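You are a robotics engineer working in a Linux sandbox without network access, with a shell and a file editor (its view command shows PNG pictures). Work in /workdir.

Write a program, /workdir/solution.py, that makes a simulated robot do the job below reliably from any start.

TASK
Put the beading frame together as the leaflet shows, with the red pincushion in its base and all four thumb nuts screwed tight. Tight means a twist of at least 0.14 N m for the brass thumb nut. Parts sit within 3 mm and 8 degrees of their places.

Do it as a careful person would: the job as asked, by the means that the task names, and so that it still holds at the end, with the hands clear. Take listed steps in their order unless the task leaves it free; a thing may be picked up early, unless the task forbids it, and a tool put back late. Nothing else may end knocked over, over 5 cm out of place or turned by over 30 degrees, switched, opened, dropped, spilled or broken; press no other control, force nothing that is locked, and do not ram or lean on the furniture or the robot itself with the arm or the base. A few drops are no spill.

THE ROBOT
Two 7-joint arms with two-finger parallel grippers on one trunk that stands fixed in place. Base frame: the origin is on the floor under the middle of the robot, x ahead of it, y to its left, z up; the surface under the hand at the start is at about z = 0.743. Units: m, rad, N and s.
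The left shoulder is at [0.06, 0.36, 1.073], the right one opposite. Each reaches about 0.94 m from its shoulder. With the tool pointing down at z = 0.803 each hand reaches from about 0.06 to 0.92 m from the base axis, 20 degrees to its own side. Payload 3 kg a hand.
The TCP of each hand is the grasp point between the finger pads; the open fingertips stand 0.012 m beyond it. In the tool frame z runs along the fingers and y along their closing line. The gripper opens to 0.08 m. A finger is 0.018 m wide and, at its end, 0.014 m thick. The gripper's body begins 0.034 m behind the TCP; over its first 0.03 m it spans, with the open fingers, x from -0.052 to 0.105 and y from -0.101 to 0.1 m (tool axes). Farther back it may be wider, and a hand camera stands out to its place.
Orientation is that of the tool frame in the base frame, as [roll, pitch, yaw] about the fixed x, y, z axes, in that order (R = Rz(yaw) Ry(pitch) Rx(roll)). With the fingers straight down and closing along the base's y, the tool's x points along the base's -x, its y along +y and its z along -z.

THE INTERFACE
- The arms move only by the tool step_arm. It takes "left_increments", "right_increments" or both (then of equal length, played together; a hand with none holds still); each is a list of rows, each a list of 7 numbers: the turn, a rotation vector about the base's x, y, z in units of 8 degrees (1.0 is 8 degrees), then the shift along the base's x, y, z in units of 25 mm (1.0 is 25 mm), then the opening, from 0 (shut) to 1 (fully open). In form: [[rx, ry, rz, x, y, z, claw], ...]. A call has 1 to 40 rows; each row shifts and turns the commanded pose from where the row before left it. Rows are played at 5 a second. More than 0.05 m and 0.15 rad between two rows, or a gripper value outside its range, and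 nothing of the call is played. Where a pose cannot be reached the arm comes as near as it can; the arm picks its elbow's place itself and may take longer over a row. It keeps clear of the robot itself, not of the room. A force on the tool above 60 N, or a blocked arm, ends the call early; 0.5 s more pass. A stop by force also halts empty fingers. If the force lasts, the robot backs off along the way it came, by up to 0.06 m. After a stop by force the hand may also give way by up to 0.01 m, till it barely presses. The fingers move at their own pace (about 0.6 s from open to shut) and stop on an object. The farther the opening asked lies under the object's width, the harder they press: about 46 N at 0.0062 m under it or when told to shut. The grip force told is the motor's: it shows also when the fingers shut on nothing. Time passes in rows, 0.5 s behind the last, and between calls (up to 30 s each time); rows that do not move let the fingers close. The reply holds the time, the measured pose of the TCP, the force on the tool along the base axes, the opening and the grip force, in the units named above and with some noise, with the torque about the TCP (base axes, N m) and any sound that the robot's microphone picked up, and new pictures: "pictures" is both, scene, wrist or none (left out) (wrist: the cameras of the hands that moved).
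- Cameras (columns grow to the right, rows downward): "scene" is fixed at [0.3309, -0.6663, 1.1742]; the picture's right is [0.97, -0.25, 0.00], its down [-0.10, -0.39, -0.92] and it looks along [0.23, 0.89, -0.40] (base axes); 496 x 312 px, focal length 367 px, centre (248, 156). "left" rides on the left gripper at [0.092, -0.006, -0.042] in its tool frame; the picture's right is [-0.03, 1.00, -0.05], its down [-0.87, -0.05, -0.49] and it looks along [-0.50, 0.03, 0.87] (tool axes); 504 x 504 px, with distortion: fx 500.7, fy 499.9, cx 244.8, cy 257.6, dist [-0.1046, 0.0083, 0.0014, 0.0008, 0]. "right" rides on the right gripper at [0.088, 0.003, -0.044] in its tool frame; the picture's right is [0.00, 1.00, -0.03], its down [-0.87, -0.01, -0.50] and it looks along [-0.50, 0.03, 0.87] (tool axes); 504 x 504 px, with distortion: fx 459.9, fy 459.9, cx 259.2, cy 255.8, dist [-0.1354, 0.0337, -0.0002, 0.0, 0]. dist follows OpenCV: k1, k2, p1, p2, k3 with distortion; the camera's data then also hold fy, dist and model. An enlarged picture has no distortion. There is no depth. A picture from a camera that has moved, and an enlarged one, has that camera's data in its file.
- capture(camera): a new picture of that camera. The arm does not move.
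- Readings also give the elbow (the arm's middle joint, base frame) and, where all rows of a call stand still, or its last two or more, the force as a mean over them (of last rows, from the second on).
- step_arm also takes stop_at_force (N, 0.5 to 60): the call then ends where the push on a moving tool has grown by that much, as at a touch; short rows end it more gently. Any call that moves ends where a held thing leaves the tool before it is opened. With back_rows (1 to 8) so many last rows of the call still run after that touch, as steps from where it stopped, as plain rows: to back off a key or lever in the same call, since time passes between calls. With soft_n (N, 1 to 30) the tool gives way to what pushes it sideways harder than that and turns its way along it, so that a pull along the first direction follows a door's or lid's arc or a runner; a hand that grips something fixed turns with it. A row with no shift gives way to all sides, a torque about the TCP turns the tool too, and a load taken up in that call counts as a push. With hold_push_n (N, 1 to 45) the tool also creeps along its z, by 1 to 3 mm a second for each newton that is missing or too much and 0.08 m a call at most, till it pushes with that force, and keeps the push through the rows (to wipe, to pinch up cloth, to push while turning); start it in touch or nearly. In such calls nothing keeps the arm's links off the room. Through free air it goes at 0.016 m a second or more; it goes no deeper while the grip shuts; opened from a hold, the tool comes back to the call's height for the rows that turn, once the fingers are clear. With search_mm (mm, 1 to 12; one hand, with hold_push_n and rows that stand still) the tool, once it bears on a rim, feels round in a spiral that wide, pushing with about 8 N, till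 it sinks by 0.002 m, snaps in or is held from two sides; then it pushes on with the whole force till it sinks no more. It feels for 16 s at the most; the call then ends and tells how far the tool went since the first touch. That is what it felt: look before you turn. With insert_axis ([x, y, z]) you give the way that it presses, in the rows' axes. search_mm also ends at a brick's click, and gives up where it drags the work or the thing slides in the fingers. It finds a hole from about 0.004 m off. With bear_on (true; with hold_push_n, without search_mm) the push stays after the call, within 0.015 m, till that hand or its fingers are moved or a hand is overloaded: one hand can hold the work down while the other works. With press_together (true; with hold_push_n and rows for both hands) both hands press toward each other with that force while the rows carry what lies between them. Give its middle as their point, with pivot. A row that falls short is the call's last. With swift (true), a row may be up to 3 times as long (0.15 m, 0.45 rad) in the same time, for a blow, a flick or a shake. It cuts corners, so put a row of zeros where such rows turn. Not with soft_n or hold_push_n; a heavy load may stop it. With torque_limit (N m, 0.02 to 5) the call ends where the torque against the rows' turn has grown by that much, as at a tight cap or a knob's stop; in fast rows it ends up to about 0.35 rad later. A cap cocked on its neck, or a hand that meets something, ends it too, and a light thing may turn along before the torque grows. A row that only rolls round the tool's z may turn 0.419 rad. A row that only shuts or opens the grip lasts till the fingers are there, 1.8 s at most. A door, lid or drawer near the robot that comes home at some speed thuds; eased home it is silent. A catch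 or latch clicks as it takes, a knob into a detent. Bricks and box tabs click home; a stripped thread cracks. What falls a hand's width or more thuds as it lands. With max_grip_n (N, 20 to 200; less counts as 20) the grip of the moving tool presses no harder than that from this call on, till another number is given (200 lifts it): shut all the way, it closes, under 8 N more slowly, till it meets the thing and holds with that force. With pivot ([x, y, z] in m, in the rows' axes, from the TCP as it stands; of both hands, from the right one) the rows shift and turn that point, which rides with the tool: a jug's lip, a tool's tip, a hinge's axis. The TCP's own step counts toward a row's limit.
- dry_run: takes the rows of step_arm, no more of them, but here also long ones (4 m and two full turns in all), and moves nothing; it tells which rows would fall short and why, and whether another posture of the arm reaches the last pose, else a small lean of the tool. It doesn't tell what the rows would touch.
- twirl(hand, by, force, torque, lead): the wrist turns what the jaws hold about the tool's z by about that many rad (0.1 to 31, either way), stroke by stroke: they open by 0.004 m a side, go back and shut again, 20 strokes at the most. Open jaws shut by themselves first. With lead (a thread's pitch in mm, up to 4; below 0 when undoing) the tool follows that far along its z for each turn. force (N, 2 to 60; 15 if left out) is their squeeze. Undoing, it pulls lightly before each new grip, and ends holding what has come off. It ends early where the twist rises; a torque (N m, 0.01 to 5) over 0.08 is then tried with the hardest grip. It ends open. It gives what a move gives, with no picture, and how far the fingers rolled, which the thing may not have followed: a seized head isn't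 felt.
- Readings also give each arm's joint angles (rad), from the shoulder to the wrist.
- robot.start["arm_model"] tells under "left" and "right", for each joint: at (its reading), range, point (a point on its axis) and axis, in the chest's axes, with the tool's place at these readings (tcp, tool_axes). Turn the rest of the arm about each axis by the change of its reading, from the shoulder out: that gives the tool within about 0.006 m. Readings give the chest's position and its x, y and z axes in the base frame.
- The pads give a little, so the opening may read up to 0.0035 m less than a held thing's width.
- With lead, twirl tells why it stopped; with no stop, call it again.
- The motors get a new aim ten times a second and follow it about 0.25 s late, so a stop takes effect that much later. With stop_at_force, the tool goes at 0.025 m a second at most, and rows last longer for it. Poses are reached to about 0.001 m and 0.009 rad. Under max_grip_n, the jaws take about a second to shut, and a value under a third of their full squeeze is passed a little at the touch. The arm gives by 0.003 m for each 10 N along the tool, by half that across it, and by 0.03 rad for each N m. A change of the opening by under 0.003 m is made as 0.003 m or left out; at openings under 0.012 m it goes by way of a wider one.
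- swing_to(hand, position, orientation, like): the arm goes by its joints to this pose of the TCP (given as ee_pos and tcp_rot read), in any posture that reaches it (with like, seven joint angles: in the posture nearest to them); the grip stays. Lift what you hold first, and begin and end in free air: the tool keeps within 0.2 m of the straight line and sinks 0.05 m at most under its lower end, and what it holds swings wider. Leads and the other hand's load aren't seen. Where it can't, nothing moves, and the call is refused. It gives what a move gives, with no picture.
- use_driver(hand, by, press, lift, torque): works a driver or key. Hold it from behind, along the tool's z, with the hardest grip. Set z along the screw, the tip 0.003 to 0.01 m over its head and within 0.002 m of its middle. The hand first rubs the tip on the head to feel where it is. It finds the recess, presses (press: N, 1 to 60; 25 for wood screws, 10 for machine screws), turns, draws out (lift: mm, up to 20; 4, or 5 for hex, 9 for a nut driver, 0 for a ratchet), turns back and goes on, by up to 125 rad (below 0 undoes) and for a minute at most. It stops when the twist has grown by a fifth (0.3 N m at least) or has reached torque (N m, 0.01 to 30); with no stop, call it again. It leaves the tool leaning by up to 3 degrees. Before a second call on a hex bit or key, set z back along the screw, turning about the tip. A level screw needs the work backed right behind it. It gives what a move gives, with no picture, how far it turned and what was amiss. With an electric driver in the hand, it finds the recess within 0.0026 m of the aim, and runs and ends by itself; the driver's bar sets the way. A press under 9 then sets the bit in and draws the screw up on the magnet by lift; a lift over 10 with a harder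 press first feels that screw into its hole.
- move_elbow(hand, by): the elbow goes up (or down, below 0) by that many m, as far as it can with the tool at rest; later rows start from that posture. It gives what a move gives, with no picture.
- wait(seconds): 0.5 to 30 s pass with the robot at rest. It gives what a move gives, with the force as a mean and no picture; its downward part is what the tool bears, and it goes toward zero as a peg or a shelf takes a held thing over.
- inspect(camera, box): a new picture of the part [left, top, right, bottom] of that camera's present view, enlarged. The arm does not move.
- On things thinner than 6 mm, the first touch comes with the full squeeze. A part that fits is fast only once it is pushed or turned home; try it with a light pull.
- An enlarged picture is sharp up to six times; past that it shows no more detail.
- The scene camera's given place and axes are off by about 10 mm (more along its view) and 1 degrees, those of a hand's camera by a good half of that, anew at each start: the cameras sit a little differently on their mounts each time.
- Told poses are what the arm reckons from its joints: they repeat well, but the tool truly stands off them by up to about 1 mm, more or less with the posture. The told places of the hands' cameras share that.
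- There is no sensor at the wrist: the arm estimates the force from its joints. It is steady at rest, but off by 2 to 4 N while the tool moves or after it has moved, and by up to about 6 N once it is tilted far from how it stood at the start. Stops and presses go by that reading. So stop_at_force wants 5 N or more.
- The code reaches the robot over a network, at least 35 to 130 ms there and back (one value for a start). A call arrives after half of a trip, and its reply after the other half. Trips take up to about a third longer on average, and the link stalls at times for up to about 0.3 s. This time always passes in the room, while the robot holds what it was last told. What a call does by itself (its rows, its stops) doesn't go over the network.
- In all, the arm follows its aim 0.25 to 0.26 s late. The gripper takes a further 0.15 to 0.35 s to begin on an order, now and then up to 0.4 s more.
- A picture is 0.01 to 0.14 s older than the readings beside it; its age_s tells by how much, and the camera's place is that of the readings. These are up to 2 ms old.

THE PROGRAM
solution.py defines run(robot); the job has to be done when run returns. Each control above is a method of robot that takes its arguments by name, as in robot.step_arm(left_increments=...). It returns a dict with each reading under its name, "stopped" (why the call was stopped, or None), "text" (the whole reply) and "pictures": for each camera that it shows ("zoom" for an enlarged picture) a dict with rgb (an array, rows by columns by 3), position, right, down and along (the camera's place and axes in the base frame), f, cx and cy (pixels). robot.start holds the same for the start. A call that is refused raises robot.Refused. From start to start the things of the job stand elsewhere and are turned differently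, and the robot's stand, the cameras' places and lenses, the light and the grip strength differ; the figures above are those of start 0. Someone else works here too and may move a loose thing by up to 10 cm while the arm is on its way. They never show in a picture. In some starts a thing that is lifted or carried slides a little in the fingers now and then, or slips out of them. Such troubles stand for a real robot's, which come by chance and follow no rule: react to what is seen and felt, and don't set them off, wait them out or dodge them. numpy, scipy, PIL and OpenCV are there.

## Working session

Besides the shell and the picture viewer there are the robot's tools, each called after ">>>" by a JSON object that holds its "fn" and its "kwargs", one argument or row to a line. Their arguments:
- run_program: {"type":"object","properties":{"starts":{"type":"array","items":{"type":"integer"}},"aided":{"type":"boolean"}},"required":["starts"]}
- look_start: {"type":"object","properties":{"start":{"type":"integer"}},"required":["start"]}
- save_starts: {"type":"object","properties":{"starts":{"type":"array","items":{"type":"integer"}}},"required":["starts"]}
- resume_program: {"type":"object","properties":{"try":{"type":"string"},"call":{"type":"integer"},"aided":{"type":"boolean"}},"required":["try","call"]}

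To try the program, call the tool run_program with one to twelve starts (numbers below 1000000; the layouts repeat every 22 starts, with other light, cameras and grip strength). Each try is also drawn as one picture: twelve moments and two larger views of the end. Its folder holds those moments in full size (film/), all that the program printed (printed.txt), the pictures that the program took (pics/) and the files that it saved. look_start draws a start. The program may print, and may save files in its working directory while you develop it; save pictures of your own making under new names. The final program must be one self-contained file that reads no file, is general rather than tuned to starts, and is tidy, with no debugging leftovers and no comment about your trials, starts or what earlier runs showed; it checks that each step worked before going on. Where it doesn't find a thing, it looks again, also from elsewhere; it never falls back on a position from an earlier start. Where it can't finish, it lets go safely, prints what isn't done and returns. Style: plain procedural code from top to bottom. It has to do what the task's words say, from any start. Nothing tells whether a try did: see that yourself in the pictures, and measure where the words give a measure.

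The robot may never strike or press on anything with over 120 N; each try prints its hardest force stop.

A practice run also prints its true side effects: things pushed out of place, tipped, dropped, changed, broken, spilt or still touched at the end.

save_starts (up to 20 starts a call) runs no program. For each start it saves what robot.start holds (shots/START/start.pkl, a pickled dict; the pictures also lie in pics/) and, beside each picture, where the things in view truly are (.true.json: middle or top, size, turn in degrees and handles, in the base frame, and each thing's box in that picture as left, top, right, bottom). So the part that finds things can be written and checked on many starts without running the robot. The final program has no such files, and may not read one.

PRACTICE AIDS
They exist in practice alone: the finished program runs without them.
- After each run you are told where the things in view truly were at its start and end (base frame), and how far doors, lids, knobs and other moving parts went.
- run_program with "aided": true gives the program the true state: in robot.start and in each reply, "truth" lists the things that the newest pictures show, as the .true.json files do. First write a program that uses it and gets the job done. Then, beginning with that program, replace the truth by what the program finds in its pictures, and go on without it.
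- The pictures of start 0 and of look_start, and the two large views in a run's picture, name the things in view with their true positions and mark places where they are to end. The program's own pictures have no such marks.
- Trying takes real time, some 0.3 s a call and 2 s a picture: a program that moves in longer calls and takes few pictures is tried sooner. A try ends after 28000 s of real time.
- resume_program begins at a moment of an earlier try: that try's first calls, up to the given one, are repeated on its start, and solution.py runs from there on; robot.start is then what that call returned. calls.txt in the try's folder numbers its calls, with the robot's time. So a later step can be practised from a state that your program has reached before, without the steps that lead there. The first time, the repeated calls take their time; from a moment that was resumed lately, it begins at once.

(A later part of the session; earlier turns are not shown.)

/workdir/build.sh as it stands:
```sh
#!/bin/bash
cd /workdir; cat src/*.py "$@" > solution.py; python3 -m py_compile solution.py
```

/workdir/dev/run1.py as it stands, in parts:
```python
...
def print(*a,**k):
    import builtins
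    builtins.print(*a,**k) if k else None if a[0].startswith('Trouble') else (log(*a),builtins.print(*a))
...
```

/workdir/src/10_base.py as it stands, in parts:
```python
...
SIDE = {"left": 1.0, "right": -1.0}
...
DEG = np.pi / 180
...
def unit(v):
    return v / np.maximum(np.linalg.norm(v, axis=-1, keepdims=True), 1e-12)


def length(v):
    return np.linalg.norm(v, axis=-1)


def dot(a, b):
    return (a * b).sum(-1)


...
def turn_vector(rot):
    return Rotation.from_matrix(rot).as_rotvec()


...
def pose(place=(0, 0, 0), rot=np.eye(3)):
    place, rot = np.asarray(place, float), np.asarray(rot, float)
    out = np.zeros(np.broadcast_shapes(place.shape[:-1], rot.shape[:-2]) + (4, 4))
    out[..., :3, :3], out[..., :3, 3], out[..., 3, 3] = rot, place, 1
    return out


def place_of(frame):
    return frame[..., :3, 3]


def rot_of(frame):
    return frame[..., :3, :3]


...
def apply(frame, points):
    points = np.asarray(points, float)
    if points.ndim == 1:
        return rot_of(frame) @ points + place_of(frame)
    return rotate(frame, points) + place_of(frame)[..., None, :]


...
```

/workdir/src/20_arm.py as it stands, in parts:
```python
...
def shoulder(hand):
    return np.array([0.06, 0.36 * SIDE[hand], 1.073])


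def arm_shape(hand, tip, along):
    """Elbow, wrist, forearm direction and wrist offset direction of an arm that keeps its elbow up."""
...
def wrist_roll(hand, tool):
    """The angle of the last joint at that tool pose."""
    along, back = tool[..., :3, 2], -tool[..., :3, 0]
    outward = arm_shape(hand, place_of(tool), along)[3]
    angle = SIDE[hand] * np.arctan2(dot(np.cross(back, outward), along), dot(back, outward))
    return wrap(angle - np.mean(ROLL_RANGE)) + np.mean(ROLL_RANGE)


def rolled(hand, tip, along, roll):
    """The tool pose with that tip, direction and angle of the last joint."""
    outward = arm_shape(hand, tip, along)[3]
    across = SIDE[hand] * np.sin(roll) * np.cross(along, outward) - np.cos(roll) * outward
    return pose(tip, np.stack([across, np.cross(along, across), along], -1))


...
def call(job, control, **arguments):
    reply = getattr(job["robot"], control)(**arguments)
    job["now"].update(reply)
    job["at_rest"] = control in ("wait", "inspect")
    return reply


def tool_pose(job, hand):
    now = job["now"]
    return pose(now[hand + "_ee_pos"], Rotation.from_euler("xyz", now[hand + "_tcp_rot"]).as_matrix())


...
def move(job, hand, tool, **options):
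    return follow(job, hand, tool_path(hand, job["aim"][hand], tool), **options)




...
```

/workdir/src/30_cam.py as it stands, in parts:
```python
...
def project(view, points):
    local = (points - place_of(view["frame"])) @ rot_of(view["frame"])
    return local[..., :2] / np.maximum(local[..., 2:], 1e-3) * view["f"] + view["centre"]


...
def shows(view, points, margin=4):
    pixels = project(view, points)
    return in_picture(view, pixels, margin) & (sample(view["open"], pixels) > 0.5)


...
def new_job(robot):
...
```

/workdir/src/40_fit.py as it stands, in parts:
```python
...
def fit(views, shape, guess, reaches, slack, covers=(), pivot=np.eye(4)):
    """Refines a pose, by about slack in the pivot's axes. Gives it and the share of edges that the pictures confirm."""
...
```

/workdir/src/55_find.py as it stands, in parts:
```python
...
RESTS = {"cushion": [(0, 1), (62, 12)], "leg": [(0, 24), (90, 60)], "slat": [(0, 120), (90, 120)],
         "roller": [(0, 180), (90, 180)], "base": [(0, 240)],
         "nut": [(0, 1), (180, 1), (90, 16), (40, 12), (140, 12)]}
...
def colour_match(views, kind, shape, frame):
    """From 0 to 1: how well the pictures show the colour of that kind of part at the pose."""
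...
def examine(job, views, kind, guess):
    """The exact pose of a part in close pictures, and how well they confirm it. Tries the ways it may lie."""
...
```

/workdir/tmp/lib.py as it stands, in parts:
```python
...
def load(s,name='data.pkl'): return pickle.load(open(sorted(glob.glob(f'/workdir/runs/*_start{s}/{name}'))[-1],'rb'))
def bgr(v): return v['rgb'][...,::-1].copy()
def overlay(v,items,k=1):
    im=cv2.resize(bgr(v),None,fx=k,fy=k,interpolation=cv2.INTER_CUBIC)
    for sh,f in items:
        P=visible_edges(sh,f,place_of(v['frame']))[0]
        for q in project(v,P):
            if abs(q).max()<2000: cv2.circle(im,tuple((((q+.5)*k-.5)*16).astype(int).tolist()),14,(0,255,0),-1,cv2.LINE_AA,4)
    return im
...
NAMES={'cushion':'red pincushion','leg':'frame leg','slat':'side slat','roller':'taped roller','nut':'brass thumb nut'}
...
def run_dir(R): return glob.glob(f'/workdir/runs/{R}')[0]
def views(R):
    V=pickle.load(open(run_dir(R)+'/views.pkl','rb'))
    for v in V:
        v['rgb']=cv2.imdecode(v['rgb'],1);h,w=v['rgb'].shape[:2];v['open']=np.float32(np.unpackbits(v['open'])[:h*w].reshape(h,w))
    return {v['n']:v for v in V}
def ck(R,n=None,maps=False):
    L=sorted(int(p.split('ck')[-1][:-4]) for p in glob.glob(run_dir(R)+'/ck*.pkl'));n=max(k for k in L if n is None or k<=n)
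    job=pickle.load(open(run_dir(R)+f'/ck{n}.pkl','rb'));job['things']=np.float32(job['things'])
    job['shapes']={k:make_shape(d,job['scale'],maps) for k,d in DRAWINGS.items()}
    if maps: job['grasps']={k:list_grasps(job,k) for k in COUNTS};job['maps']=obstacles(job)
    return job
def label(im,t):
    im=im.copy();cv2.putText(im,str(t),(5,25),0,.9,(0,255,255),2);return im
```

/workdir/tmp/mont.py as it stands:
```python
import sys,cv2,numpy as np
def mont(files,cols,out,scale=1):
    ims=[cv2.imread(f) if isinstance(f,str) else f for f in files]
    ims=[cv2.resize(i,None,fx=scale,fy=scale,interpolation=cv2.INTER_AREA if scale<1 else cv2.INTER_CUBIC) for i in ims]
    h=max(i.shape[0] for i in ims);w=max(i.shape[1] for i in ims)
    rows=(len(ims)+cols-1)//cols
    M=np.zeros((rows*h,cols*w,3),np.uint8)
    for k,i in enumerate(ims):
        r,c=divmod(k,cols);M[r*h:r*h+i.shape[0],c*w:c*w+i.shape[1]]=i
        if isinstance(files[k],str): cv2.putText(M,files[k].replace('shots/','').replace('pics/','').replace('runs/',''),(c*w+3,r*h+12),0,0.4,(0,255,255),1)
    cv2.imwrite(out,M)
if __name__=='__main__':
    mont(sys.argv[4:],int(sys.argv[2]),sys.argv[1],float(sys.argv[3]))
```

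```bash
cd /workdir && cat tmp/ed.py tmp/show.sh tmp/brief.sh; for s in 1 6 8 15; do echo == $s; cut -c1-200 runs/017_start$s/log.txt | head -14; done
cat > tmp/c1.py <<'E'
from lib import *
ims=[]
for S,n0 in((1,101),(6,107),(8,104),(15,120)):
    V=views(f'017_start{S}')
    L=[v for n,v in V.items() if n>=n0 and v['truth'] and 'red pincushion' in v['truth']]
    print(S,[v['n'] for v in L][:30]); print(L[0]['truth']['red pincushion'])
    c=np.array(L[0]['truth']['red pincushion'][0]['centre'])
    for v in L[:5]:
        p=project(v,c);r=int(.06*v['f']/length(c-place_of(v['frame'])))
        im=cv2.getRectSubPix(bgr(v),(2*r,2*r),tuple(map(float,p)));ims.append(label(cv2.resize(im,(300,300),interpolation=cv2.INTER_CUBIC),f"{S}:{v['n']}"))
mont(ims,5,'/workdir/tmp/o.png',1)
E
cd tmp && python3 c1.py
```

```text
def sub(f,a,b):
    f='/workdir/'+f if not f.startswith('/') else f
    s=open(f).read();assert s.count(a)==1,(f,a,s.count(a));open(f,'w').write(s.replace(a,b))
def subfn(f,name,new):
    import re
    f='/workdir/'+f
    s=open(f).read();m=re.search(r'^def '+name+r'\(.*?(?=^\S|\Z)',s,re.S|re.M);assert m,name
    open(f,'w').write(s[:m.start()]+(new.strip('\n')+'\n\n\n' if new.strip() else '')+s[m.end():])
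#!/bin/bash
# show.sh [n lines] : logs of the newest run
cd /workdir/runs; R=$(ls | tail -1 | cut -d_ -f1)
for d in ${R}_*; do echo "== $d"; tail -n ${1:-200} $d/log.txt | cut -c1-${2:-190} | sed 's/  */ /g;s/\[ /[/g'; done
#!/bin/bash
cd /workdir/runs; R=${1:-$(ls | tail -1 | cut -d_ -f1)}
for d in ${R}_*; do echo "== $d $(grep -o 'real [0-9]*' $d/log.txt | tail -1)"; grep -E "TROUBLE|heard|first touch|Error|out of reach|done|stopover" $d/log.txt | sed 's/RuntimeError//;s/  */ /g;s/\[ /[/g;s/, approached as far as the arm can//' | cut -c1-150; done
== 1
97 stock [647.7 240.7 761.7] 0.9953 [('c', 60), ('l', 69), ('l', 68), ('l', 67), ('l', 63), ('s', 82), ('s', 78), ('r', 78), ('r', 77), ('n', 74), ('n', 69), ('n', 69), ('n', 65)]
107   examine cushion [-13.2   0.8  11.1] tilt 62 0.00
119 stock [647.7 240.7 761.7] 0.9953 [('l', 69), ('l', 68), ('l', 67), ('l', 63), ('s', 82), ('s', 78), ('r', 78), ('r', 77), ('n', 74), ('n', 69), ('n', 62), ('n', 56)]
119 TROUBLE RuntimeError('the cushion is not where it was seen')
134 stock [647.6 240.5 761.7] 0.9953 [('l', 69), ('l', 68), ('l', 67), ('l', 63), ('s', 93), ('s', 82), ('r', 78), ('r', 77), ('n', 74), ('n', 56), ('n', 55), ('n', 48)]
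171 stock [647.6 240.6 761.7] 0.9953 [('c', 35), ('l', 70), ('l', 68), ('l', 67), ('l', 64), ('s', 81), ('s', 79), ('r', 78), ('r', 77), ('n', 74), ('n', 68), ('n', 67), ('n', 65)]
171 TROUBLE RuntimeError('no cushion can be brought to its place')
171 TROUBLE RuntimeError('no cushion can be brought to its place')
171 TROUBLE RuntimeError('no cushion can be brought to its place')
171 TROUBLE RuntimeError('no cushion can be brought to its place')
171 TROUBLE RuntimeError('no cushion can be brought to its place')
171 TROUBLE RuntimeError('no cushion can be brought to its place')
171 TROUBLE RuntimeError('no cushion can be brought to its place')
171 TROUBLE RuntimeError('no cushion can be brought to its place')
== 6
91 stock [662.9  56.8 759.3] 0.9928 [('c', 39), ('l', 63), ('l', 62), ('l', 61), ('l', 58), ('s', 70), ('s', 69), ('r', 70), ('r', 70), ('n', 73), ('n', 66), ('n', 61), ('n', 55)]
104   examine cushion [-0.7 -0.   0.4] tilt 0 0.46
104 TAKE cushion right [ 838.1 -294.2  769.7] cost 0.3 tilt 8 open 57 
121 stock [662.9  56.8 759.3] 0.9928 [('l', 64), ('l', 63), ('l', 63), ('l', 57), ('s', 70), ('s', 69), ('r', 70), ('r', 70), ('n', 71), ('n', 66), ('n', 61), ('n', 38)]
121 TROUBLE RuntimeError('the cushion has moved')
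136 stock [662.3  57.5 759.3] 0.9928 [('l', 64), ('l', 63), ('l', 63), ('l', 57), ('s', 81), ('s', 70), ('r', 70), ('r', 70), ('n', 71), ('n', 61), ('n', 49), ('n', 39)]
167 stock [662.7  57.  759.3] 0.9928 [('l', 61), ('l', 61), ('l', 60), ('l', 58), ('s', 69), ('s', 68), ('r', 70), ('r', 69), ('n', 71), ('n', 66), ('n', 66), ('n', 55)]
179 stock [663.2  56.9 759.3] 0.9928 [('l', 70), ('l', 69), ('l', 61), ('l', 60), ('s', 79), ('s', 74), ('r', 70), ('r', 69), ('n', 74), ('n', 71), ('n', 66), ('n', 55)]
194 stock [662.2  57.4 759.3] 0.9928 [('l', 70), ('l', 69), ('l', 61), ('l', 60), ('s', 76), ('s', 74), ('r', 70), ('r', 69), ('n', 74), ('n', 71), ('n', 66), ('n', 55)]
207 stock [662.3  58.2 759.3] 0.9928 [('l', 70), ('l', 69), ('l', 61), ('l', 60), ('s', 80), ('s', 74), ('r', 70), ('r', 69), ('n', 71), ('n', 66), ('n', 55), ('n', 42)]
223 stock [662.3  58.2 759.3] 0.9928 [('l', 70), ('l', 69), ('l', 61), ('l', 60), ('s', 80), ('s', 74), ('r', 70), ('r', 69), ('n', 73), ('n', 71), ('n', 55), ('n', 48)]
236 stock [662.3  58.2 759.3] 0.9928 [('l', 70), ('l', 66), ('l', 65), ('l', 63), ('s', 80), ('s', 74), ('r', 70), ('r', 69), ('n', 68), ('n', 59), ('n', 58), ('n', 43)]
256 stock [662.3  58.2 759.3] 0.9928 [('l', 70), ('l', 66), ('l', 65), ('l', 63), ('s', 66), ('s', 65), ('r', 63), ('r', 63), ('n', 68), ('n', 59), ('n', 58), ('n', 43)]
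273 stock [662.3  58.2 759.3] 0.9928 [('l', 70), ('l', 66), ('l', 65), ('l', 63), ('s', 82), ('s', 81), ('r', 83), ('r', 76), ('n', 68), ('n', 59), ('n', 58), ('n', 43)]
== 8
88 stock [705.3  47.1 772.6] 0.9550 [('c', 65), ('l', 62), ('l', 62), ('l', 61), ('l', 60), ('s', 73), ('s', 71), ('r', 70), ('r', 68), ('n', 71), ('n', 66), ('n', 63), ('n', 55)]
101   examine cushion [ 0.9 -0.6 -2.6] tilt 0 0.53
101 TAKE cushion right [426.  -81.8 783.5] cost 0.6 tilt 22 open 55 
118 TROUBLE RuntimeError('the right hand did not get there: out of reach')
131   examine cushion [ 1.  -0.7  0.7] tilt 0 0.00
143 stock [705.3  47.1 772.6] 0.9550 [('l', 62), ('l', 62), ('l', 61), ('l', 60), ('s', 73), ('s', 71), ('r', 70), ('r', 68), ('n', 78), ('n', 71), ('n', 69), ('n', 55)]
143 TROUBLE RuntimeError('the cushion is not where it was seen')
155 stock [706.   46.5 772.6] 0.9550 [('l', 62), ('l', 62), ('l', 60), ('l', 58), ('s', 84), ('s', 71), ('r', 70), ('r', 68), ('n', 71), ('n', 70), ('n', 70), ('n', 55)]
183 stock [705.7  46.6 772.6] 0.9550 [('c', 52), ('l', 59), ('l', 57), ('l', 57), ('l', 56), ('s', 72), ('s', 70), ('r', 69), ('r', 68), ('n', 66), ('n', 66), ('n', 65), ('n', 60)]
183 TROUBLE RuntimeError('no cushion can be brought to its place')
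183 TROUBLE RuntimeError('no cushion can be brought to its place')
183 TROUBLE RuntimeError('no cushion can be brought to its place')
183 TROUBLE RuntimeError('no cushion can be brought to its place')
183 TROUBLE RuntimeError('no cushion can be brought to its place')
== 15
100 stock [582.1 285.8 761.4] 0.9266 [('c', 50), ('l', 61), ('l', 61), ('l', 60), ('l', 59), ('s', 73), ('s', 73), ('r', 73), ('r', 71), ('n', 65), ('n', 62), ('n', 56), ('n', 43)]
115   examine cushion [-1.4  0.5 -4.1] tilt 0 0.51
115 TAKE cushion left [398.5 116.9 772. ] cost 0.4 tilt 15 open 54 
133 stock [582.1 285.8 761.4] 0.9266 [('l', 61), ('l', 61), ('l', 60), ('l', 59), ('s', 73), ('s', 73), ('r', 73), ('r', 71), ('n', 66), ('n', 65), ('n', 62), ('n', 43)]
133 TROUBLE RuntimeError('the cushion has moved')
146 stock [581.8 286.6 761.4] 0.9266 [('l', 61), ('l', 61), ('l', 60), ('l', 59), ('s', 73), ('s', 73), ('r', 73), ('r', 71), ('n', 67), ('n', 66), ('n', 65), ('n', 43)]
186 stock [582.  286.1 761.4] 0.9266 [('c', 30), ('l', 59), ('l', 58), ('l', 58), ('l', 57), ('s', 72), ('s', 71), ('r', 72), ('r', 69), ('n', 62), ('n', 61), ('n', 61), ('n', 45)]
203   examine cushion [ 9.7 18.2  2.6] tilt 60 0.14
216 stock [582.  286.1 761.4] 0.9266 [('l', 59), ('l', 58), ('l', 58), ('l', 57), ('s', 72), ('s', 71), ('r', 72), ('r', 69), ('n', 65), ('n', 61), ('n', 59), ('n', 45)]
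216 TROUBLE RuntimeError('the cushion is not where it was seen')
223 TROUBLE RuntimeError('the left hand did not get there: out of reach')
236 stock [580.7 286.5 761.4] 0.9266 [('l', 59), ('l', 58), ('l', 58), ('l', 57), ('s', 76), ('s', 72), ('r', 72), ('r', 69), ('n', 64), ('n', 61), ('n', 59), ('n', 45)]
250 stock [580.7 286.5 761.4] 0.9266 [('l', 59), ('l', 58), ('l', 58), ('l', 57), ('s', 76), ('s', 72), ('r', 72), ('r', 69), ('n', 61), ('n', 61), ('n', 59), ('n', 45)]
268 stock [580.7 286.5 761.4] 0.9266 [('l', 59), ('l', 58), ('l', 58), ('l', 57), ('s', 76), ('s', 72), ('r', 72), ('r', 69), ('n', 68), ('n', 65), ('n', 61), ('n', 57)]
1 []Traceback (most recent call last):
  File "/workdir/tmp/c1.py", line 6, in <module>
    print(S,[v['n'] for v in L][:30]); print(L[0]['truth']['red pincushion'])
                                             ~^^^
IndexError: list index out of range
```

```bash
cd /workdir && cat > tmp/c1.py <<'E'
from lib import *
V=views('017_start1');t=V[107]['truth'];print(type(t),str(t)[:700])
E
cd tmp && python3 c1.py
```

```text
<class 'list'> [{'name': 'red pincushion', 'centre': [0.361, -0.077, 0.76], 'size': [0.043, 0.043, 0.048], 'yaw': -3.0, 'tilt': 180, 'foot_top_z': [0.736, 0.784]}, {'name': 'frame leg', 'centre': [0.702, 0.084, 0.793], 'size': [0.02, 0.02, 0.104], 'yaw': 3.0, 'tilt': 0, 'foot_top_z': [0.741, 0.845]}, {'name': 'frame leg', 'centre': [0.715, 0.03, 0.793], 'size': [0.02, 0.02, 0.104], 'yaw': 104.0, 'tilt': 0, 'foot_top_z': [0.741, 0.845]}, {'name': 'frame leg', 'centre': [0.647, 0.071, 0.793], 'size': [0.02, 0.02, 0.104], 'yaw': -80.0, 'tilt': 0, 'foot_top_z': [0.741, 0.845]}, {'name': 'frame leg', 'centre': [0.661, 0.017, 0.793], 'size': [0.02, 0.02, 0.104], 'yaw': -75.0, 'tilt': 0, 'foot_top_z': [0.741, 0.8
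```

```bash
cd /workdir && cat >> tmp/lib.py <<'E'
def tr(v,kind): return [t for t in (v['truth'] or []) if t['name']==NAMES[kind]]
def crop(v,c,half=.06,size=300,im=None):
    p=project(v,np.array(c));r=int(half*v['f']/length(c-place_of(v['frame'])))
    return cv2.resize(cv2.getRectSubPix(bgr(v) if im is None else im,(2*r,2*r),tuple(map(float,p))),(size,size),interpolation=cv2.INTER_CUBIC)
E
cat > tmp/c1.py <<'E'
from lib import *
ims=[]
for S,n0 in((1,101),(6,107),(8,104),(15,120)):
    V=views(f'017_start{S}')
    print(S,'before',[tr(v,'cushion')[0] for v in V.values() if tr(v,'cushion')][0])
    L=[v for n,v in V.items() if n>=n0 and tr(v,'cushion')]
    t=tr(L[-1],'cushion')[0];c=np.array(t['centre']);L=[v for n,v in V.items() if n>=n0 and shows(v,c,20)]
    print(S,[v['n'] for v in L][:30],t)
    for v in (L[:3]+L[-2:]): ims.append(label(crop(v,c,size=240),f"{S}:{v['n']}"))
mont(ims,5,'/workdir/tmp/o.png',1)
E
cd tmp && python3 c1.py
```

```text
1 before {'name': 'red pincushion', 'centre': [0.405, -0.039, 0.76], 'size': [0.043, 0.043, 0.048], 'yaw': -99.0, 'tilt': 0, 'foot_top_z': [0.736, 0.784]}
1 [104, 110, 113, 116, 119, 142, 165, 171] {'name': 'red pincushion', 'centre': [0.361, -0.077, 0.76], 'size': [0.043, 0.043, 0.048], 'yaw': -3.0, 'tilt': 180, 'foot_top_z': [0.736, 0.784]}
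6 before {'name': 'red pincushion', 'centre': [0.839, -0.294, 0.758], 'size': [0.043, 0.043, 0.048], 'yaw': -132.0, 'tilt': 0, 'foot_top_z': [0.734, 0.781]}
6 [110, 113, 118, 121, 164, 167, 227, 230, 233, 236] {'name': 'red pincushion', 'centre': [0.865, -0.369, 0.751], 'size': [0.043, 0.043, 0.048], 'yaw': -150.0, 'tilt': 67, 'foot_top_z': [0.716, 0.786]}
8 before {'name': 'red pincushion', 'centre': [0.425, -0.082, 0.771], 'size': [0.041, 0.041, 0.046], 'yaw': -92.0, 'tilt': 0, 'foot_top_z': [0.748, 0.794]}
8 [104, 109, 113, 116, 134, 137, 140, 143, 163, 177, 183] {'name': 'red pincushion', 'centre': [0.36, -0.084, 0.765], 'size': [0.041, 0.041, 0.046], 'yaw': -87.0, 'tilt': 67, 'foot_top_z': [0.736, 0.793]}
15 before {'name': 'red pincushion', 'centre': [0.398, 0.117, 0.76], 'size': [0.04, 0.04, 0.044], 'yaw': 44.0, 'tilt': 0, 'foot_top_z': [0.738, 0.782]}
15 [124, 127, 130, 133, 140, 154, 160, 180, 193, 198, 203, 206, 209, 212, 216, 236, 239, 243, 257, 260, 264, 268] {'name': 'red pincushion', 'centre': [0.389, 0.054, 0.754], 'size': [0.04, 0.04, 0.044], 'yaw': 19.0, 'tilt': 67, 'foot_top_z': [0.719, 0.788]}
```

View /workdir/tmp/o.png

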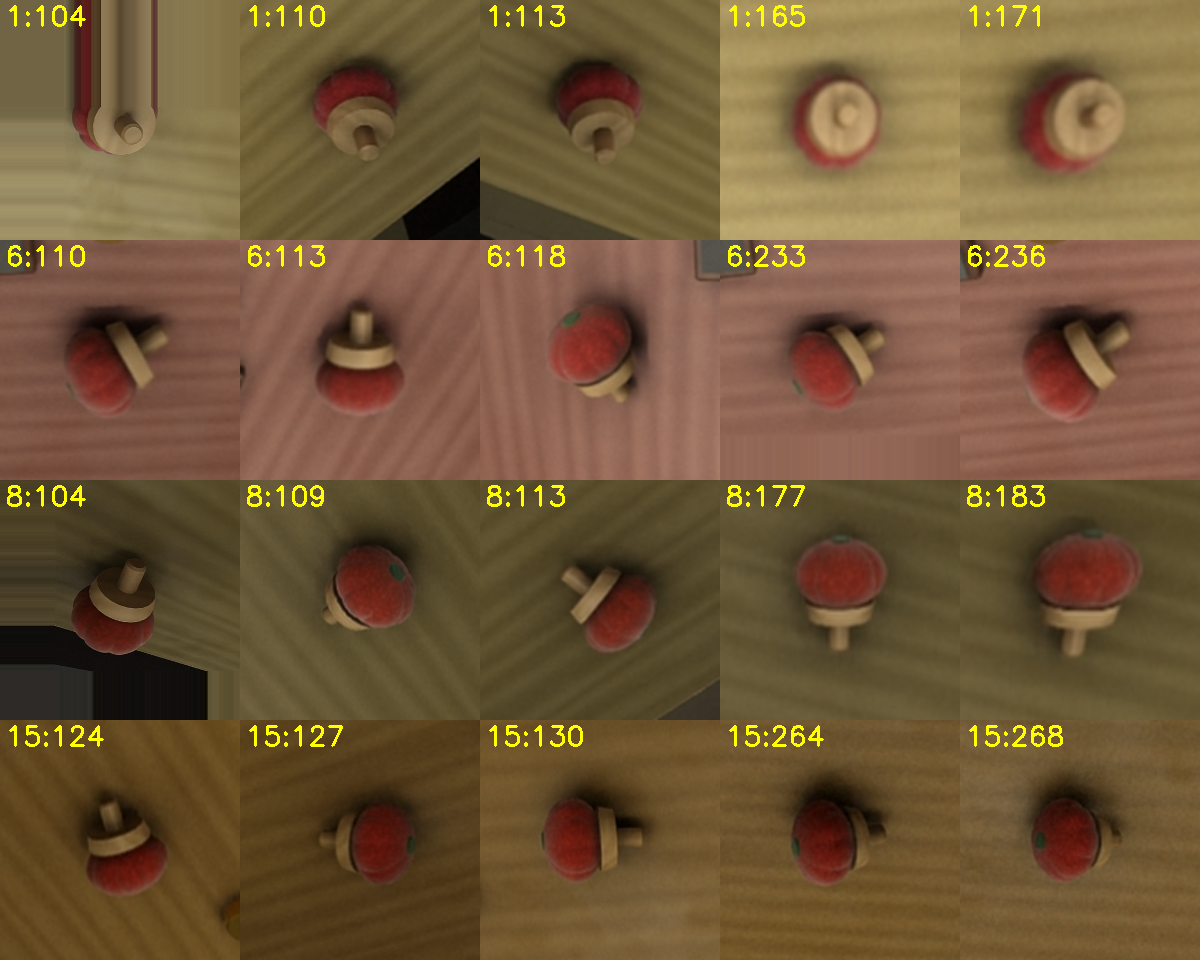

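```bash
cd /workdir && cat > tmp/c2.py <<'E'
from lib import *
ims=[];RESTS['cushion']=[(0,1),(67,12),(180,1)];G=[]
for S,ns in((1,[110,113,116,119]),(6,[110,113,118,121]),(8,[109,113,116,134,137,140,143]),(15,[124,127,130,133,193,198,203])):
    V=views(f'017_start{S}');job=ck(f'017_start{S}');L=[V[n] for n in ns]
    c=np.array(tr(L[-1],'cushion')[0]['centre']);sh=job['shapes']['cushion']
    f,s=examine(job,L,'cushion',pose(c-Z*.019))
    f2,s2=fit(L,sh,f,(4,3,2,1.5,1,1),[.3,.3,.01,.003,.003,.003])
    print(S,s,np.arccos(f[2,2])/DEG,(apply(f,Z*.009)-c)*1e3,s2,np.arccos(f2[2,2])/DEG,(apply(f2,Z*.009)-c)*1e3,colour_match(L,'cushion',sh,f2),(apply(f2,sh['points'])[:,2].min()-job['table'])*1e3)
    G.append([L,f2,job['scale']])
    for v in L[-4:]: ims.append(label(crop(v,c,.035,300,overlay(v,[(sh,f2)])),f"{S}:{v['n']}"))
mont(ims,4,'/workdir/tmp/o.png',1)
E
cd tmp && python3 c2.py
```

```text
1 0.6396439244861725 180.0 [ 0.049 -0.022 -0.2  ] 0.6433256581858771 179.85083544266382 [ 0.046 -0.043 -0.2  ] 1.0 -0.46564143046623485
6 0.22255295409352413 65.81693319159326 [  0.485 -11.528   0.795] 0.2257323799829328 64.34614027022982 [  0.932 -11.478   0.243] 0.9818181818181818 0.41968775790846014
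8 0.2201111447260203 65.97620299795763 [-9.793  1.908  1.07 ] 0.22583073521547875 63.997062986163954 [-9.774  1.651  0.716] 0.9473684210526315 1.0858506346419494
15 0.18699461497395323 66.18323781556242 [ -3.744 -11.414  -0.98 ] 0.20161353284104255 65.8378653251968 [ -3.892 -11.254  -1.159] 1.0 -0.859555097201814
```

View /workdir/tmp/o.png

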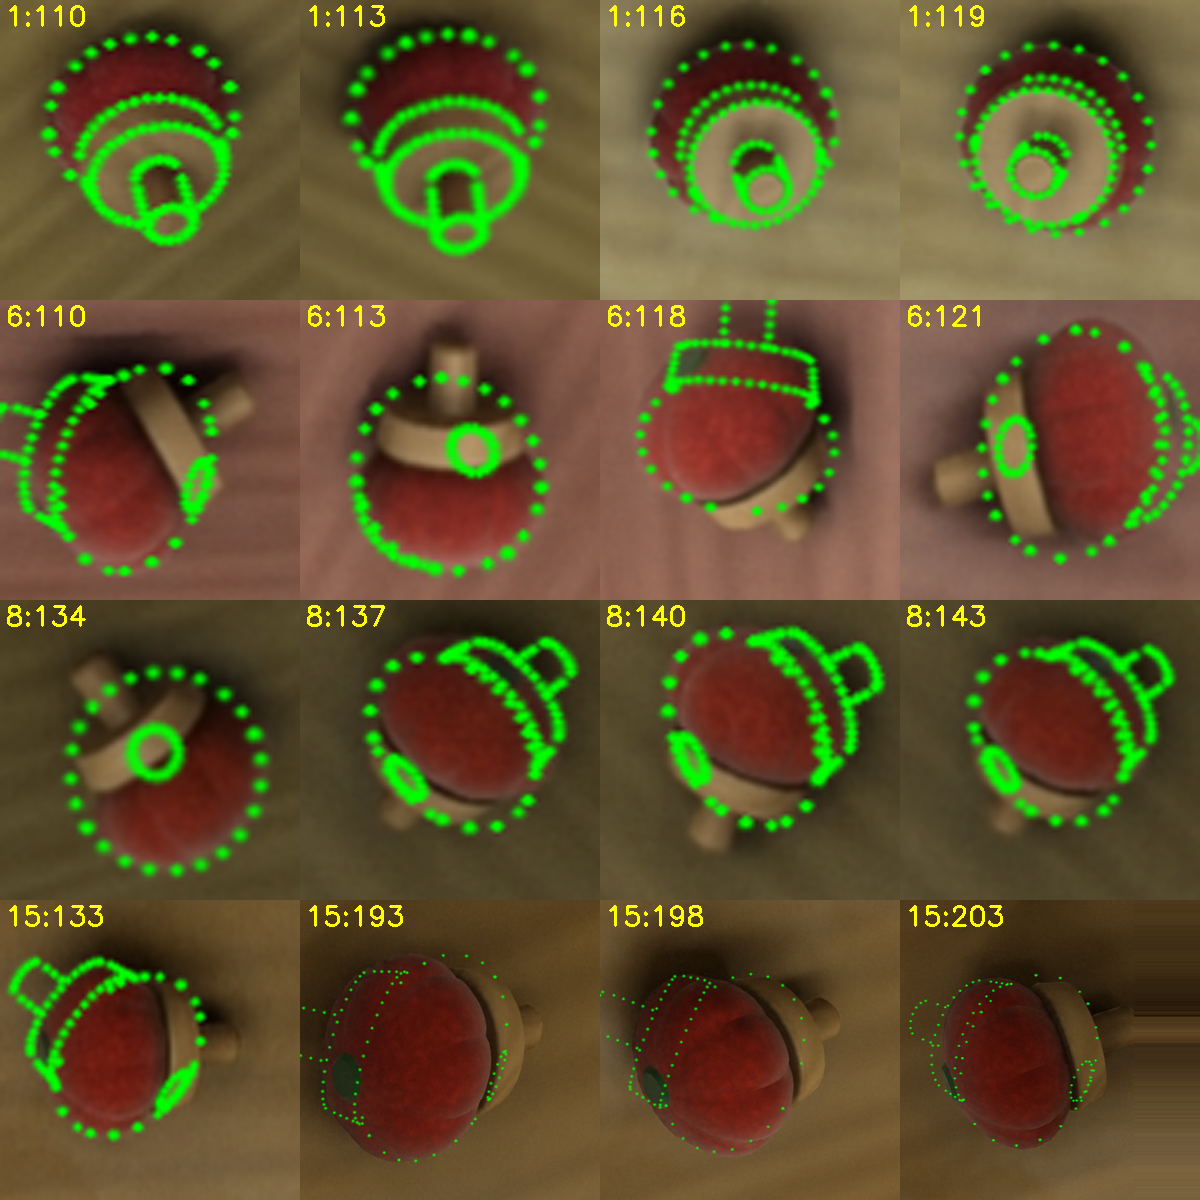

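```bash
cd /workdir && cat > tmp/q1.py <<'E'
import re,sys,numpy as np
for R in sys.argv[1:]:
    rows=[]
    for l in open(f'/workdir/runs/{R}/detail.txt'):
        m=re.match(r"(\d+) (\S+) step_ (\w) (\{.*?\}).*F \[(.*?)\] T \[(.*?)\] w (\S+)",l)
        if m: rows.append((int(m[1]),m[3],eval(m[4]),eval(m[5]),eval(m[6]),float(m[7])))
        elif 'nut ' in l and 'gap' in l: rows.append(l)
    out=[]
    for a,b in zip(rows,rows[1:]):
        if isinstance(a,str):
            if out: print(R,' '.join(out))
            out=[];continue
        if isinstance(b,str): continue
        if .021<a[5]<.027 and .031<b[5]<.038: out.append('%.2f>%.2f'%(a[4][2],b[4][2]))
E
python3 tmp/q1.py 017_start5 017_start9 017_start2| cut -c1-260
```

```text
017_start5 0.07>0.03 0.19>0.21 0.30>0.29 0.32>0.30 0.18>0.25
017_start5 0.24>0.26 0.08>0.09 0.17>0.17 0.20>0.22 0.20>0.21 0.28>0.32 0.27>0.20 0.21>0.23 0.47>0.32 0.36>0.15 0.22>0.04 0.27>0.07 0.55>0.30
017_start5 0.21>0.18
017_start5 0.35>0.34 0.08>0.09 0.05>0.04 0.22>0.23 0.14>0.14 0.12>0.09 0.16>0.20 0.14>0.14 0.39>0.34 0.37>0.20
017_start5 -0.09>-0.11
017_start5 -0.07>-0.07 -0.09>-0.08 -0.05>-0.05 -0.05>-0.07 -0.05>-0.05 0.02>0.03 -0.05>-0.05 0.03>0.01 0.18>-0.03 0.10>-0.06 0.17>0.03 0.05>-0.16
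017_start5 -0.12>-0.04
017_start5 0.05>0.05 -0.06>-0.08 0.11>0.08 -0.01>-0.01 0.08>0.06 -0.04>-0.04 -0.13>-0.18 0.01>0.11 0.10>0.00 0.04>-0.06 0.09>-0.11 0.09>0.00 0.14>-0.09
017_start9 0.05>0.06 -0.06>-0.17 0.01>0.01
017_start9 -0.10>-0.12 0.01>-0.08 -0.20>-0.25 -0.18>-0.18 -0.13>-0.22 -0.05>-0.05 0.05>-0.04 0.12>-0.14 0.04>-0.04 0.14>-0.10
017_start9 -0.15>-0.11
017_start9 -0.17>-0.19 -0.12>-0.20 -0.07>-0.07 -0.10>-0.11 -0.23>-0.30 -0.17>-0.17 -0.04>-0.10 0.12>-0.04 0.29>-0.04 0.26>-0.02
017_start9 -0.15>-0.20
017_start9 0.03>-0.11 -0.12>-0.11 -0.15>-0.11 0.01>0.04 -0.07>-0.08 -0.11>-0.16 0.01>-0.16 0.11>-0.04 0.04>-0.12
017_start9 0.05>0.03
017_start9 -0.03>-0.08 -0.04>-0.04 0.05>0.00 -0.10>-0.11 0.03>-0.06 0.07>0.05 -0.03>-0.10 0.15>-0.03 0.28>-0.01
```

```bash
cd /workdir && cat > tmp/q2.py <<'E'
from lib import *
for S in (5,9,8,15):
    V=pickle.load(open(run_dir(f'017_start{S}')+'/views.pkl','rb'));out=[]
    for v in V:
        h=v['hand'];t=v['tool'];J=v['joints'];along=t[:3,2]
        el,wr,fo,outw=arm_shape(h,place_of(t),along)
        # true outward: from joint 6 axis
        o=unit(np.cross(J[5][0],along));o*=np.sign(dot(o,place_of(t)-J[5][1]))
        d=np.arctan2(dot(np.cross(outw,o),along),dot(outw,o))*SIDE[h]
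        out.append((v['n'],h[0],length(el-J[3][1]),d,length((wr-shoulder(h))[:2]),np.arccos(dot(fo,along))))
    a=np.array([o[2:] for o in out]);print(S,len(a),'elbow q',np.quantile(a[:,0],[.5,.9,1]),'roll q',np.quantile(abs(a[:,1]),[.5,.9,.97,1]))
    print('  ',' '.join('%d%s:e%.0f,d%.2f,r%.2f,b%.1f'%(o[0],o[1],o[2]*100,*o[3:]) for o in out if abs(o[3])>.25)[:900])
E
cd tmp && python3 q2.py; grep -B3 -h "out of reach" ../runs/017_start{8,15,5,9}/detail.txt | cut -c1-200 | head -30
```

```text
5 173 elbow q [0.107 0.217 0.325] roll q [0.324 0.575 0.647 0.821]
   47r:e8,d0.26,r0.64,b1.3 56r:e10,d-0.32,r0.33,b0.5 59r:e16,d-0.44,r0.33,b0.5 62r:e8,d0.28,r0.66,b1.6 76l:e9,d0.26,r0.55,b1.2 88l:e15,d-0.30,r0.28,b0.7 98r:e32,d-0.82,r0.25,b0.6 173r:e7,d0.30,r0.63,b0.6 193r:e7,d0.29,r0.61,b0.6 200l:e13,d-0.48,r0.60,b0.7 203l:e12,d-0.43,r0.65,b0.8 206l:e13,d-0.48,r0.62,b0.7 209l:e12,d-0.48,r0.64,b0.7 217l:e13,d-0.48,r0.64,b0.7 220l:e10,d-0.26,r0.62,b1.1 223l:e11,d-0.30,r0.57,b1.0 226l:e11,d-0.30,r0.59,b1.0 239l:e11,d-0.29,r0.57,b1.1 242l:e11,d-0.28,r0.60,b1.1 321r:e10,d0.33,r0.57,b0.8 326r:e10,d0.35,r0.57,b0.7 331r:e10,d0.34,r0.55,b0.7 344r:e9,d0.29,r0.53,b0.8 347r:e9,d0.29,r0.60,b0.9 354l:e10,d0.29,r0.54,b1.1 358l:e10,d0.33,r0.45,b0.7 363l:e11,d0.36,r0.49,b0.8 366l:e14,d0.47,r0.53,b0.6 374l:e14,d0.46,r0.54,b0.7 381l:e9,d0.25,r0.49,b1.1 382l:e9,d0.25,r0.49,b1.1 386l:e13,d0.40,r0.60,b0.9 398l:e11,d0.32,r0.51,b1.0 401l:e12,d0.34,r0.57,b1.0 405l:e14,d0.42,r0.
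9 198 elbow q [0.023 0.096 0.242] roll q [0.076 0.379 0.544 0.675]
   62r:e6,d0.27,r0.52,b0.5 88l:e13,d-0.46,r0.31,b0.7 105l:e9,d0.45,r0.63,b0.4 129l:e14,d0.44,r0.60,b1.0 132l:e16,d0.60,r0.52,b0.7 135l:e17,d0.68,r0.52,b0.7 144l:e16,d0.54,r0.54,b0.8 147l:e16,d0.57,r0.49,b0.7 203l:e8,d0.25,r0.59,b1.0 206l:e9,d0.27,r0.59,b0.9 210l:e9,d0.31,r0.57,b0.8 217l:e9,d0.30,r0.57,b0.8 222l:e9,d0.30,r0.52,b0.7 227l:e9,d0.28,r0.57,b0.8 232l:e9,d0.30,r0.55,b0.7 246l:e8,d0.26,r0.54,b0.8 275l:e22,d-0.56,r0.36,b1.5 278l:e24,d-0.60,r0.42,b1.2 282l:e16,d-0.46,r0.52,b0.9 285l:e13,d-0.37,r0.64,b1.1 288l:e14,d-0.42,r0.62,b1.0 291l:e15,d-0.46,r0.61,b0.9 298l:e15,d-0.45,r0.61,b0.9 302l:e18,d-0.58,r0.48,b0.6 306l:e16,d-0.49,r0.57,b0.8 309l:e17,d-0.54,r0.51,b0.7 322l:e16,d-0.47,r0.54,b0.8 325l:e17,d-0.49,r0.54,b0.8 330l:e10,d-0.35,r0.49,b0.6 336l:e9,d-0.42,r0.39,b0.4 339l:e7,d-0.36,r0.38,b0.4 342l:e6,d-0.33,r0.45,b0.3 349l:e4,d-0.26,r0.45,b0.3 418l:e8,d-0.28,r0.45,b0.7 424l:e8,d-0.29
8 52 elbow q [0.069 0.174 0.249] roll q [0.215 0.351 0.529 0.709]
   59r:e9,d0.29,r0.64,b1.3 73l:e10,d0.31,r0.63,b1.3 85l:e13,d-0.29,r0.36,b0.7 88l:e8,d0.28,r0.67,b1.5 95r:e25,d-0.71,r0.40,b0.6 104r:e9,d-0.26,r0.45,b1.0 109r:e16,d0.43,r0.24,b1.1 113r:e22,d0.55,r0.39,b1.1 125l:e17,d-0.35,r0.58,b1.1 128l:e18,d-0.35,r0.55,b0.9 131l:e20,d-0.38,r0.50,b0.9 137l:e15,d-0.32,r0.53,b1.3 140l:e10,d-0.26,r0.45,b1.8 143l:e16,d-0.33,r0.48,b1.2 146l:e20,d-0.51,r0.57,b1.1 149l:e9,d-0.29,r0.65,b1.2 166l:e9,d-0.29,r0.58,b1.8
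15 83 elbow q [0.061 0.262 0.436] roll q [0.182 0.64  0.875 1.115]
   68r:e9,d-0.41,r0.42,b0.4 88l:e19,d-0.57,r0.27,b0.9 115l:e10,d0.33,r0.41,b0.8 120l:e11,d-0.35,r0.38,b0.7 124l:e28,d0.69,r0.36,b0.9 127l:e27,d0.65,r0.50,b1.0 130l:e18,d0.44,r0.28,b1.6 143l:e15,d0.37,r0.31,b1.4 169l:e9,d-0.26,r0.56,b1.7 216l:e11,d0.29,r0.33,b1.3 230l:e24,d0.61,r0.27,b0.9 233l:e14,d0.40,r0.65,b1.4 236l:e24,d0.58,r0.56,b1.1 239l:e34,d0.80,r0.27,b0.9 247l:e38,d0.93,r0.35,b1.5 250l:e40,d0.85,r0.39,b0.9 257r:e13,d0.36,r0.54,b1.0 264r:e25,d-0.60,r0.31,b1.2 268r:e15,d-0.40,r0.31,b1.0 275r:e11,d0.33,r0.63,b1.2 288l:e44,d1.12,r0.23,b1.6 292l:e15,d0.42,r0.27,b0.9 296l:e32,d0.72,r0.48,b1.0 299l:e39,d0.89,r0.26,b1.2 302l:e33,d0.74,r0.51,b0.5
114 223.6 step_ r {'right_increments': 32} [ 262.    11.5 1112.4] F [-0.7, 2.3, -1.1] T [-0.23, 0.14, -0.01] w 0.0551 []
117 233.5 step_ r {'right_increments': 40} [ 574.5   11.6 1028.7] F [-0.6, -0.3, 0.5] T [0.13, -0.06, -0.07] w 0.0551 []
118 234.7 step_ r {'right_increments': 3} [ 596.7   11.7 1022.4] F [0.1, -0.7, -0.5] T [0.13, 0.08, -0.2] w 0.0551 []
## TROUBLE RuntimeError('the right hand did not get there: out of reach')
--
219 420.1 step_ l {'left_increments': 2} [ 485.4  144.6 1009.5] F [1.9, -0.1, -1.7] T [-0.07, 0.26, -0.05] w 0.0799 []
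222 430.2 step_ l {'left_increments': 40} [ 693.   260.3 1042.1] F [0.5, 0.7, -2.0] T [-0.2, 0.09, 0.03] w 0.0799 []
223 431.3 step_ l {'left_increments': 2} [ 703.3  265.9 1043.3] F [0.0, -0.1, -1.4] T [-0.03, -0.01, -0.01] w 0.0799 []
## TROUBLE RuntimeError('the left hand did not get there: out of reach')
--
300 633.5 step_ l {'left_increments': 25} [ 697.1  608.  1065. ] F [-0.8, -0.5, -1.2] T [0.09, -0.11, -0.16] w 0.0799 []
303 643.5 step_ l {'left_increments': 40} [ 653.1  418.9 1017.1] F [0.9, 0.5, -1.0] T [-0.03, 0.25, -0.06] w 0.0799 []
304 644.3 step_ l {'left_increments': 1} [ 651.9  415.2 1015.1] F [0.3, -0.3, -0.7] T [0.03, 0.07, 0.0] w 0.0799 []
## TROUBLE RuntimeError('the left hand did not get there: out of reach')
```

```bash
cd /workdir && cat > dev/e2.py <<'E'

np.set_printoptions(precision=3,suppress=True,linewidth=200)
def run(robot):
    job=new_job(robot);h='left'
    def st(tag):
        t=tool_pose(job,h);e=arm_shape(h,place_of(t),t[:3,2])[0]
        print(tag,job['now']['clock'],np.array(job['now'][h+'_elbow'])-e,np.array(job['now'][h+'_joint angles']).round(2),'%.2f'%wrist_roll(h,t),(place_of(t)-place_of(job['aim'][h])).round(4)*1e3,turn_vector(rot_of(t)@rot_of(job['aim'][h]).T),job['now']['stopped'])
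    for tip,al,roll in(([.6,.2,1.1],[0,0,-1],0),([.35,.25,1.1],[0,.3,-1],-2),([.8,.1,1.1],[.5,.3,-1],1),([.33,.4,1.15],[-.3,0,-1],-3)):
        move(job,h,rolled(h,np.array(tip),unit(np.array(al)*1.),roll),exact=False);st('at')
        for by in (.4,-.1,.4):
            try: r=call(job,'move_elbow',hand=h,by=by);st(by)
            except robot.Refused as e: print(e)
    print([l for l in r['text'].split('\n') if not l.startswith(('left_','right_','chest'))])
    move(job,h,rolled(h,np.array([.6,.2,1.1]),-Z,1.5),exact=False);st('at')
    for k,(tilt,sh) in enumerate(((0,0),(.01,0),(.03,0),(.1,0),(0,.02))):
        try: call(job,'step_arm',left_increments=[[tilt*2.8,0,2.8*(-1)**k*(1 if 1 else -1),sh,0,0,1]]*8);st(tilt)
        except robot.Refused as e: print(tilt,sh,e)
E
./build.sh dev/e2.py
```

```text
(no output)
```

>>> {"fn": "run_program", "kwargs": {
  "starts": [0]
}}

```text
start 0: the program ran to its end; ended at 62 s after 23 calls; force stops 0; side effects: none; picture: runs/018_start0/film.png
truly, at the start (base frame, m): red pincushion middle [0.76, -0.07, 0.766], turned 88.0 degrees; frame leg middle [0.702, -0.054, 0.796], turned 71.0 degrees; frame leg middle [0.685, -0.103, 0.796], turned 157.0 degrees; frame leg middle [0.652, -0.037, 0.796], turned 174.0 degrees; frame leg middle [0.635, -0.086, 0.796], turned 71.0 degrees; side slat middle [0.535, 0.36, 0.767], turned 92.0 degrees; taped roller middle [0.552, 0.452, 0.772], turned -174.0 degrees; side slat middle [0.551, 0.411, 0.767], turned 95.0 degrees; taped roller middle [0.544, 0.505, 0.772], turned 4.0 degrees; brass thumb nut middle [0.48, 0.132, 0.75], turned -179.0 degrees; brass thumb nut middle [0.535, -0.239, 0.75], turned 47.0 degrees; brass thumb nut middle [0.478,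 -0.137, 0.75], turned -8.0 degrees; brass thumb nut middle [0.706, -0.192, 0.759], turned 176.0 degrees; leg block middle [0.636, -0.059, 0.753], turned -109.0 degrees; nut board middle [0.655, -0.215, 0.748], turned -93.0 degrees; spray bottle middle [0.895, -0.238, 0.878], turned -68.0 degrees
truly, at the end (base frame, m): red pincushion middle [0.76, -0.07, 0.766], turned 88.0 degrees; frame leg middle [0.702, -0.054, 0.796], turned 71.0 degrees; frame leg middle [0.685, -0.103, 0.796], turned 157.0 degrees; frame leg middle [0.652, -0.037, 0.796], turned 174.0 degrees; frame leg middle [0.635, -0.086, 0.796], turned 71.0 degrees; side slat middle [0.535, 0.36, 0.767], turned 92.0 degrees; taped roller middle [0.552, 0.452, 0.772], turned -174.0 degrees; side slat middle [0.551, 0.411, 0.767], turned 95.0 degrees; taped roller middle [0.544, 0.505, 0.772], turned 4.0 degrees; brass thumb nut middle [0.48, 0.132, 0.75], turned -179.0 degrees; brass thumb nut middle [0.535, -0.239, 0.75], turned 47.0 degrees; brass thumb nut middle [0.478, -0.137, 0.75], turned -8.0 degrees; brass thumb nut middle [0.706, -0.192, 0.759], turned 176.0 degrees; leg block middle [0.636, -0.059, 0.753], turned -109.0 degrees; nut board middle [0.655, -0.215, 0.748], turned -93.0 degrees; spray bottle middle [0.895, -0.238, 0.878], turned -68.0 degrees
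0.84  1.73  1.9  -0.84  1.46  0.57] -0.00 [-0.1 -0.8 -0.2] [-0.002 -0.004 -0.004] None
0.4 7.1 [ 0.023  0.066 -0.009] [-1.13  0.25  1.51  1.96 -0.27  1.18  0.19] -0.00 [ 0.1 -0.3  0.1] [-0.002 -0.001 -0.004] None
at 11.8 [ 0.187  0.18  -0.092] [-1.55  1.08  2.36  2.55 -0.78  1.79 -1.41] -2.01 [-0.5  0.  -0.1] [-0.003 -0.002 -0.007] None
0.4 13.5 [ 0.042  0.062 -0.006] [-2.28  0.73  2.85  2.61 -0.42  1.44 -1.83] -2.01 [ 0.4 -0.1 -0.2] [-0.003  0.001 -0.004] None
-0.1 15.3 [ 0.197  0.185 -0.102] [-1.51  1.11  2.34  2.54 -0.8   1.82 -1.38] -2.01 [ 0.7 -0.1 -0.3] [-0.003  0.001 -0.004] None
0.4 17.0 [ 0.042  0.062 -0.007] [-2.27  0.73  2.85  2.61 -0.42  1.44 -1.83] -2.01 [ 0.3 -0.1 -0.2] [-0.003  0.001 -0.004] None
at 23.2 [-0.029 -0.073 -0.02 ] [-2.19 -0.74  2.34  1.26  0.1   0.96  0.72] 1.00 [ 0.8 -0.6  0.4] [ 0.004 -0.004 -0.001] None
0.4 24.5 [-0.014 -0.032 -0.003] [-2.45 -0.63  2.75  1.25 -0.24  0.98  0.88] 1.00 [ 1.6 -0.5  0.4] [ 0.001 -0.002 -0.002] None
-0.1 26.4 [-0.039 -0.126 -0.071] [-1.99 -1.04  1.84  1.23  0.68  1.08  0.47] 1.00 [ 1.3 -1.3 -0.3] [ 0.    -0.002 -0.003] None
0.4 28.2 [-0.019 -0.045 -0.007] [-2.37 -0.66  2.62  1.26 -0.13  0.97  0.83] 1.00 [ 1.3 -0.9  0.1] [ 0.002 -0.004 -0.001] None
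at 36.1 [ 0.061  0.266 -0.098] [-2.1   1.11  2.39  2.42 -0.49  1.91 -2.28] -3.00 [ 0.7 -1.9  1.6] [-0.004  0.002 -0.001] None
0.4 37.8 [-0.     0.096 -0.012] [-2.8   0.76  2.8   2.46 -0.2   1.71 -2.76] -3.00 [ 0.9 -1.9  1.6] [-0.003  0.004  0.001] None
-0.1 39.5 [ 0.07   0.277 -0.11 ] [-2.05  1.15  2.38  2.41 -0.51  1.94 -2.23] -3.00 [ 1.5 -1.4  1.8] [-0.003  0.004  0.001] None
0.4 41.2 [ 0.     0.111 -0.014] [-2.74  0.78  2.76  2.46 -0.22  1.72 -2.72] -3.00 [ 1.3 -1.4  1.9] [-0.003  0.004  0.001] None
['clock: 41.2', 'left hand out of reach, approached as far as the arm can: row 1']
at 50.5 [-0.003 -0.008 -0.   ] [-2.1  -0.04  2.38  1.95  0.03  1.16  1.48] 1.50 [ 2.2 -2.   2.4] [ 0.002 -0.001 -0.   ] None
0 54.6 [ 0.061 -0.263 -0.294] [-1.84 -1.66  0.99  1.82  1.5   2.16  2.07] -3.41 [ 1.6 -2.7  2.3] [0.001 0.004 1.372] None
0.01 56.8 [-0.    -0.257 -0.172] [-1.59 -1.18  1.27  1.88  1.12  1.7  -0.96] -0.25 [ 1.8 -2.2  2.2] [ 0.018 -0.022 -1.756] None
0.03 59.6 [ 0.061 -0.251 -0.282] [-1.89 -1.63  0.98  1.75  1.48  2.23  2.07] -3.42 [ 2.3 -1.9  2.5] [0.057 0.068 1.374] None
0.1 61.7 [-0.005 -0.289 -0.216] [-1.46 -1.32  1.21  2.08  1.31  1.5  -1.03] -0.19 [ 2.2 -3.1  2.8] [ 0.247 -0.211 -1.762] None
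0 0.02 row 1 steps farther than a row can; nothing moved
```

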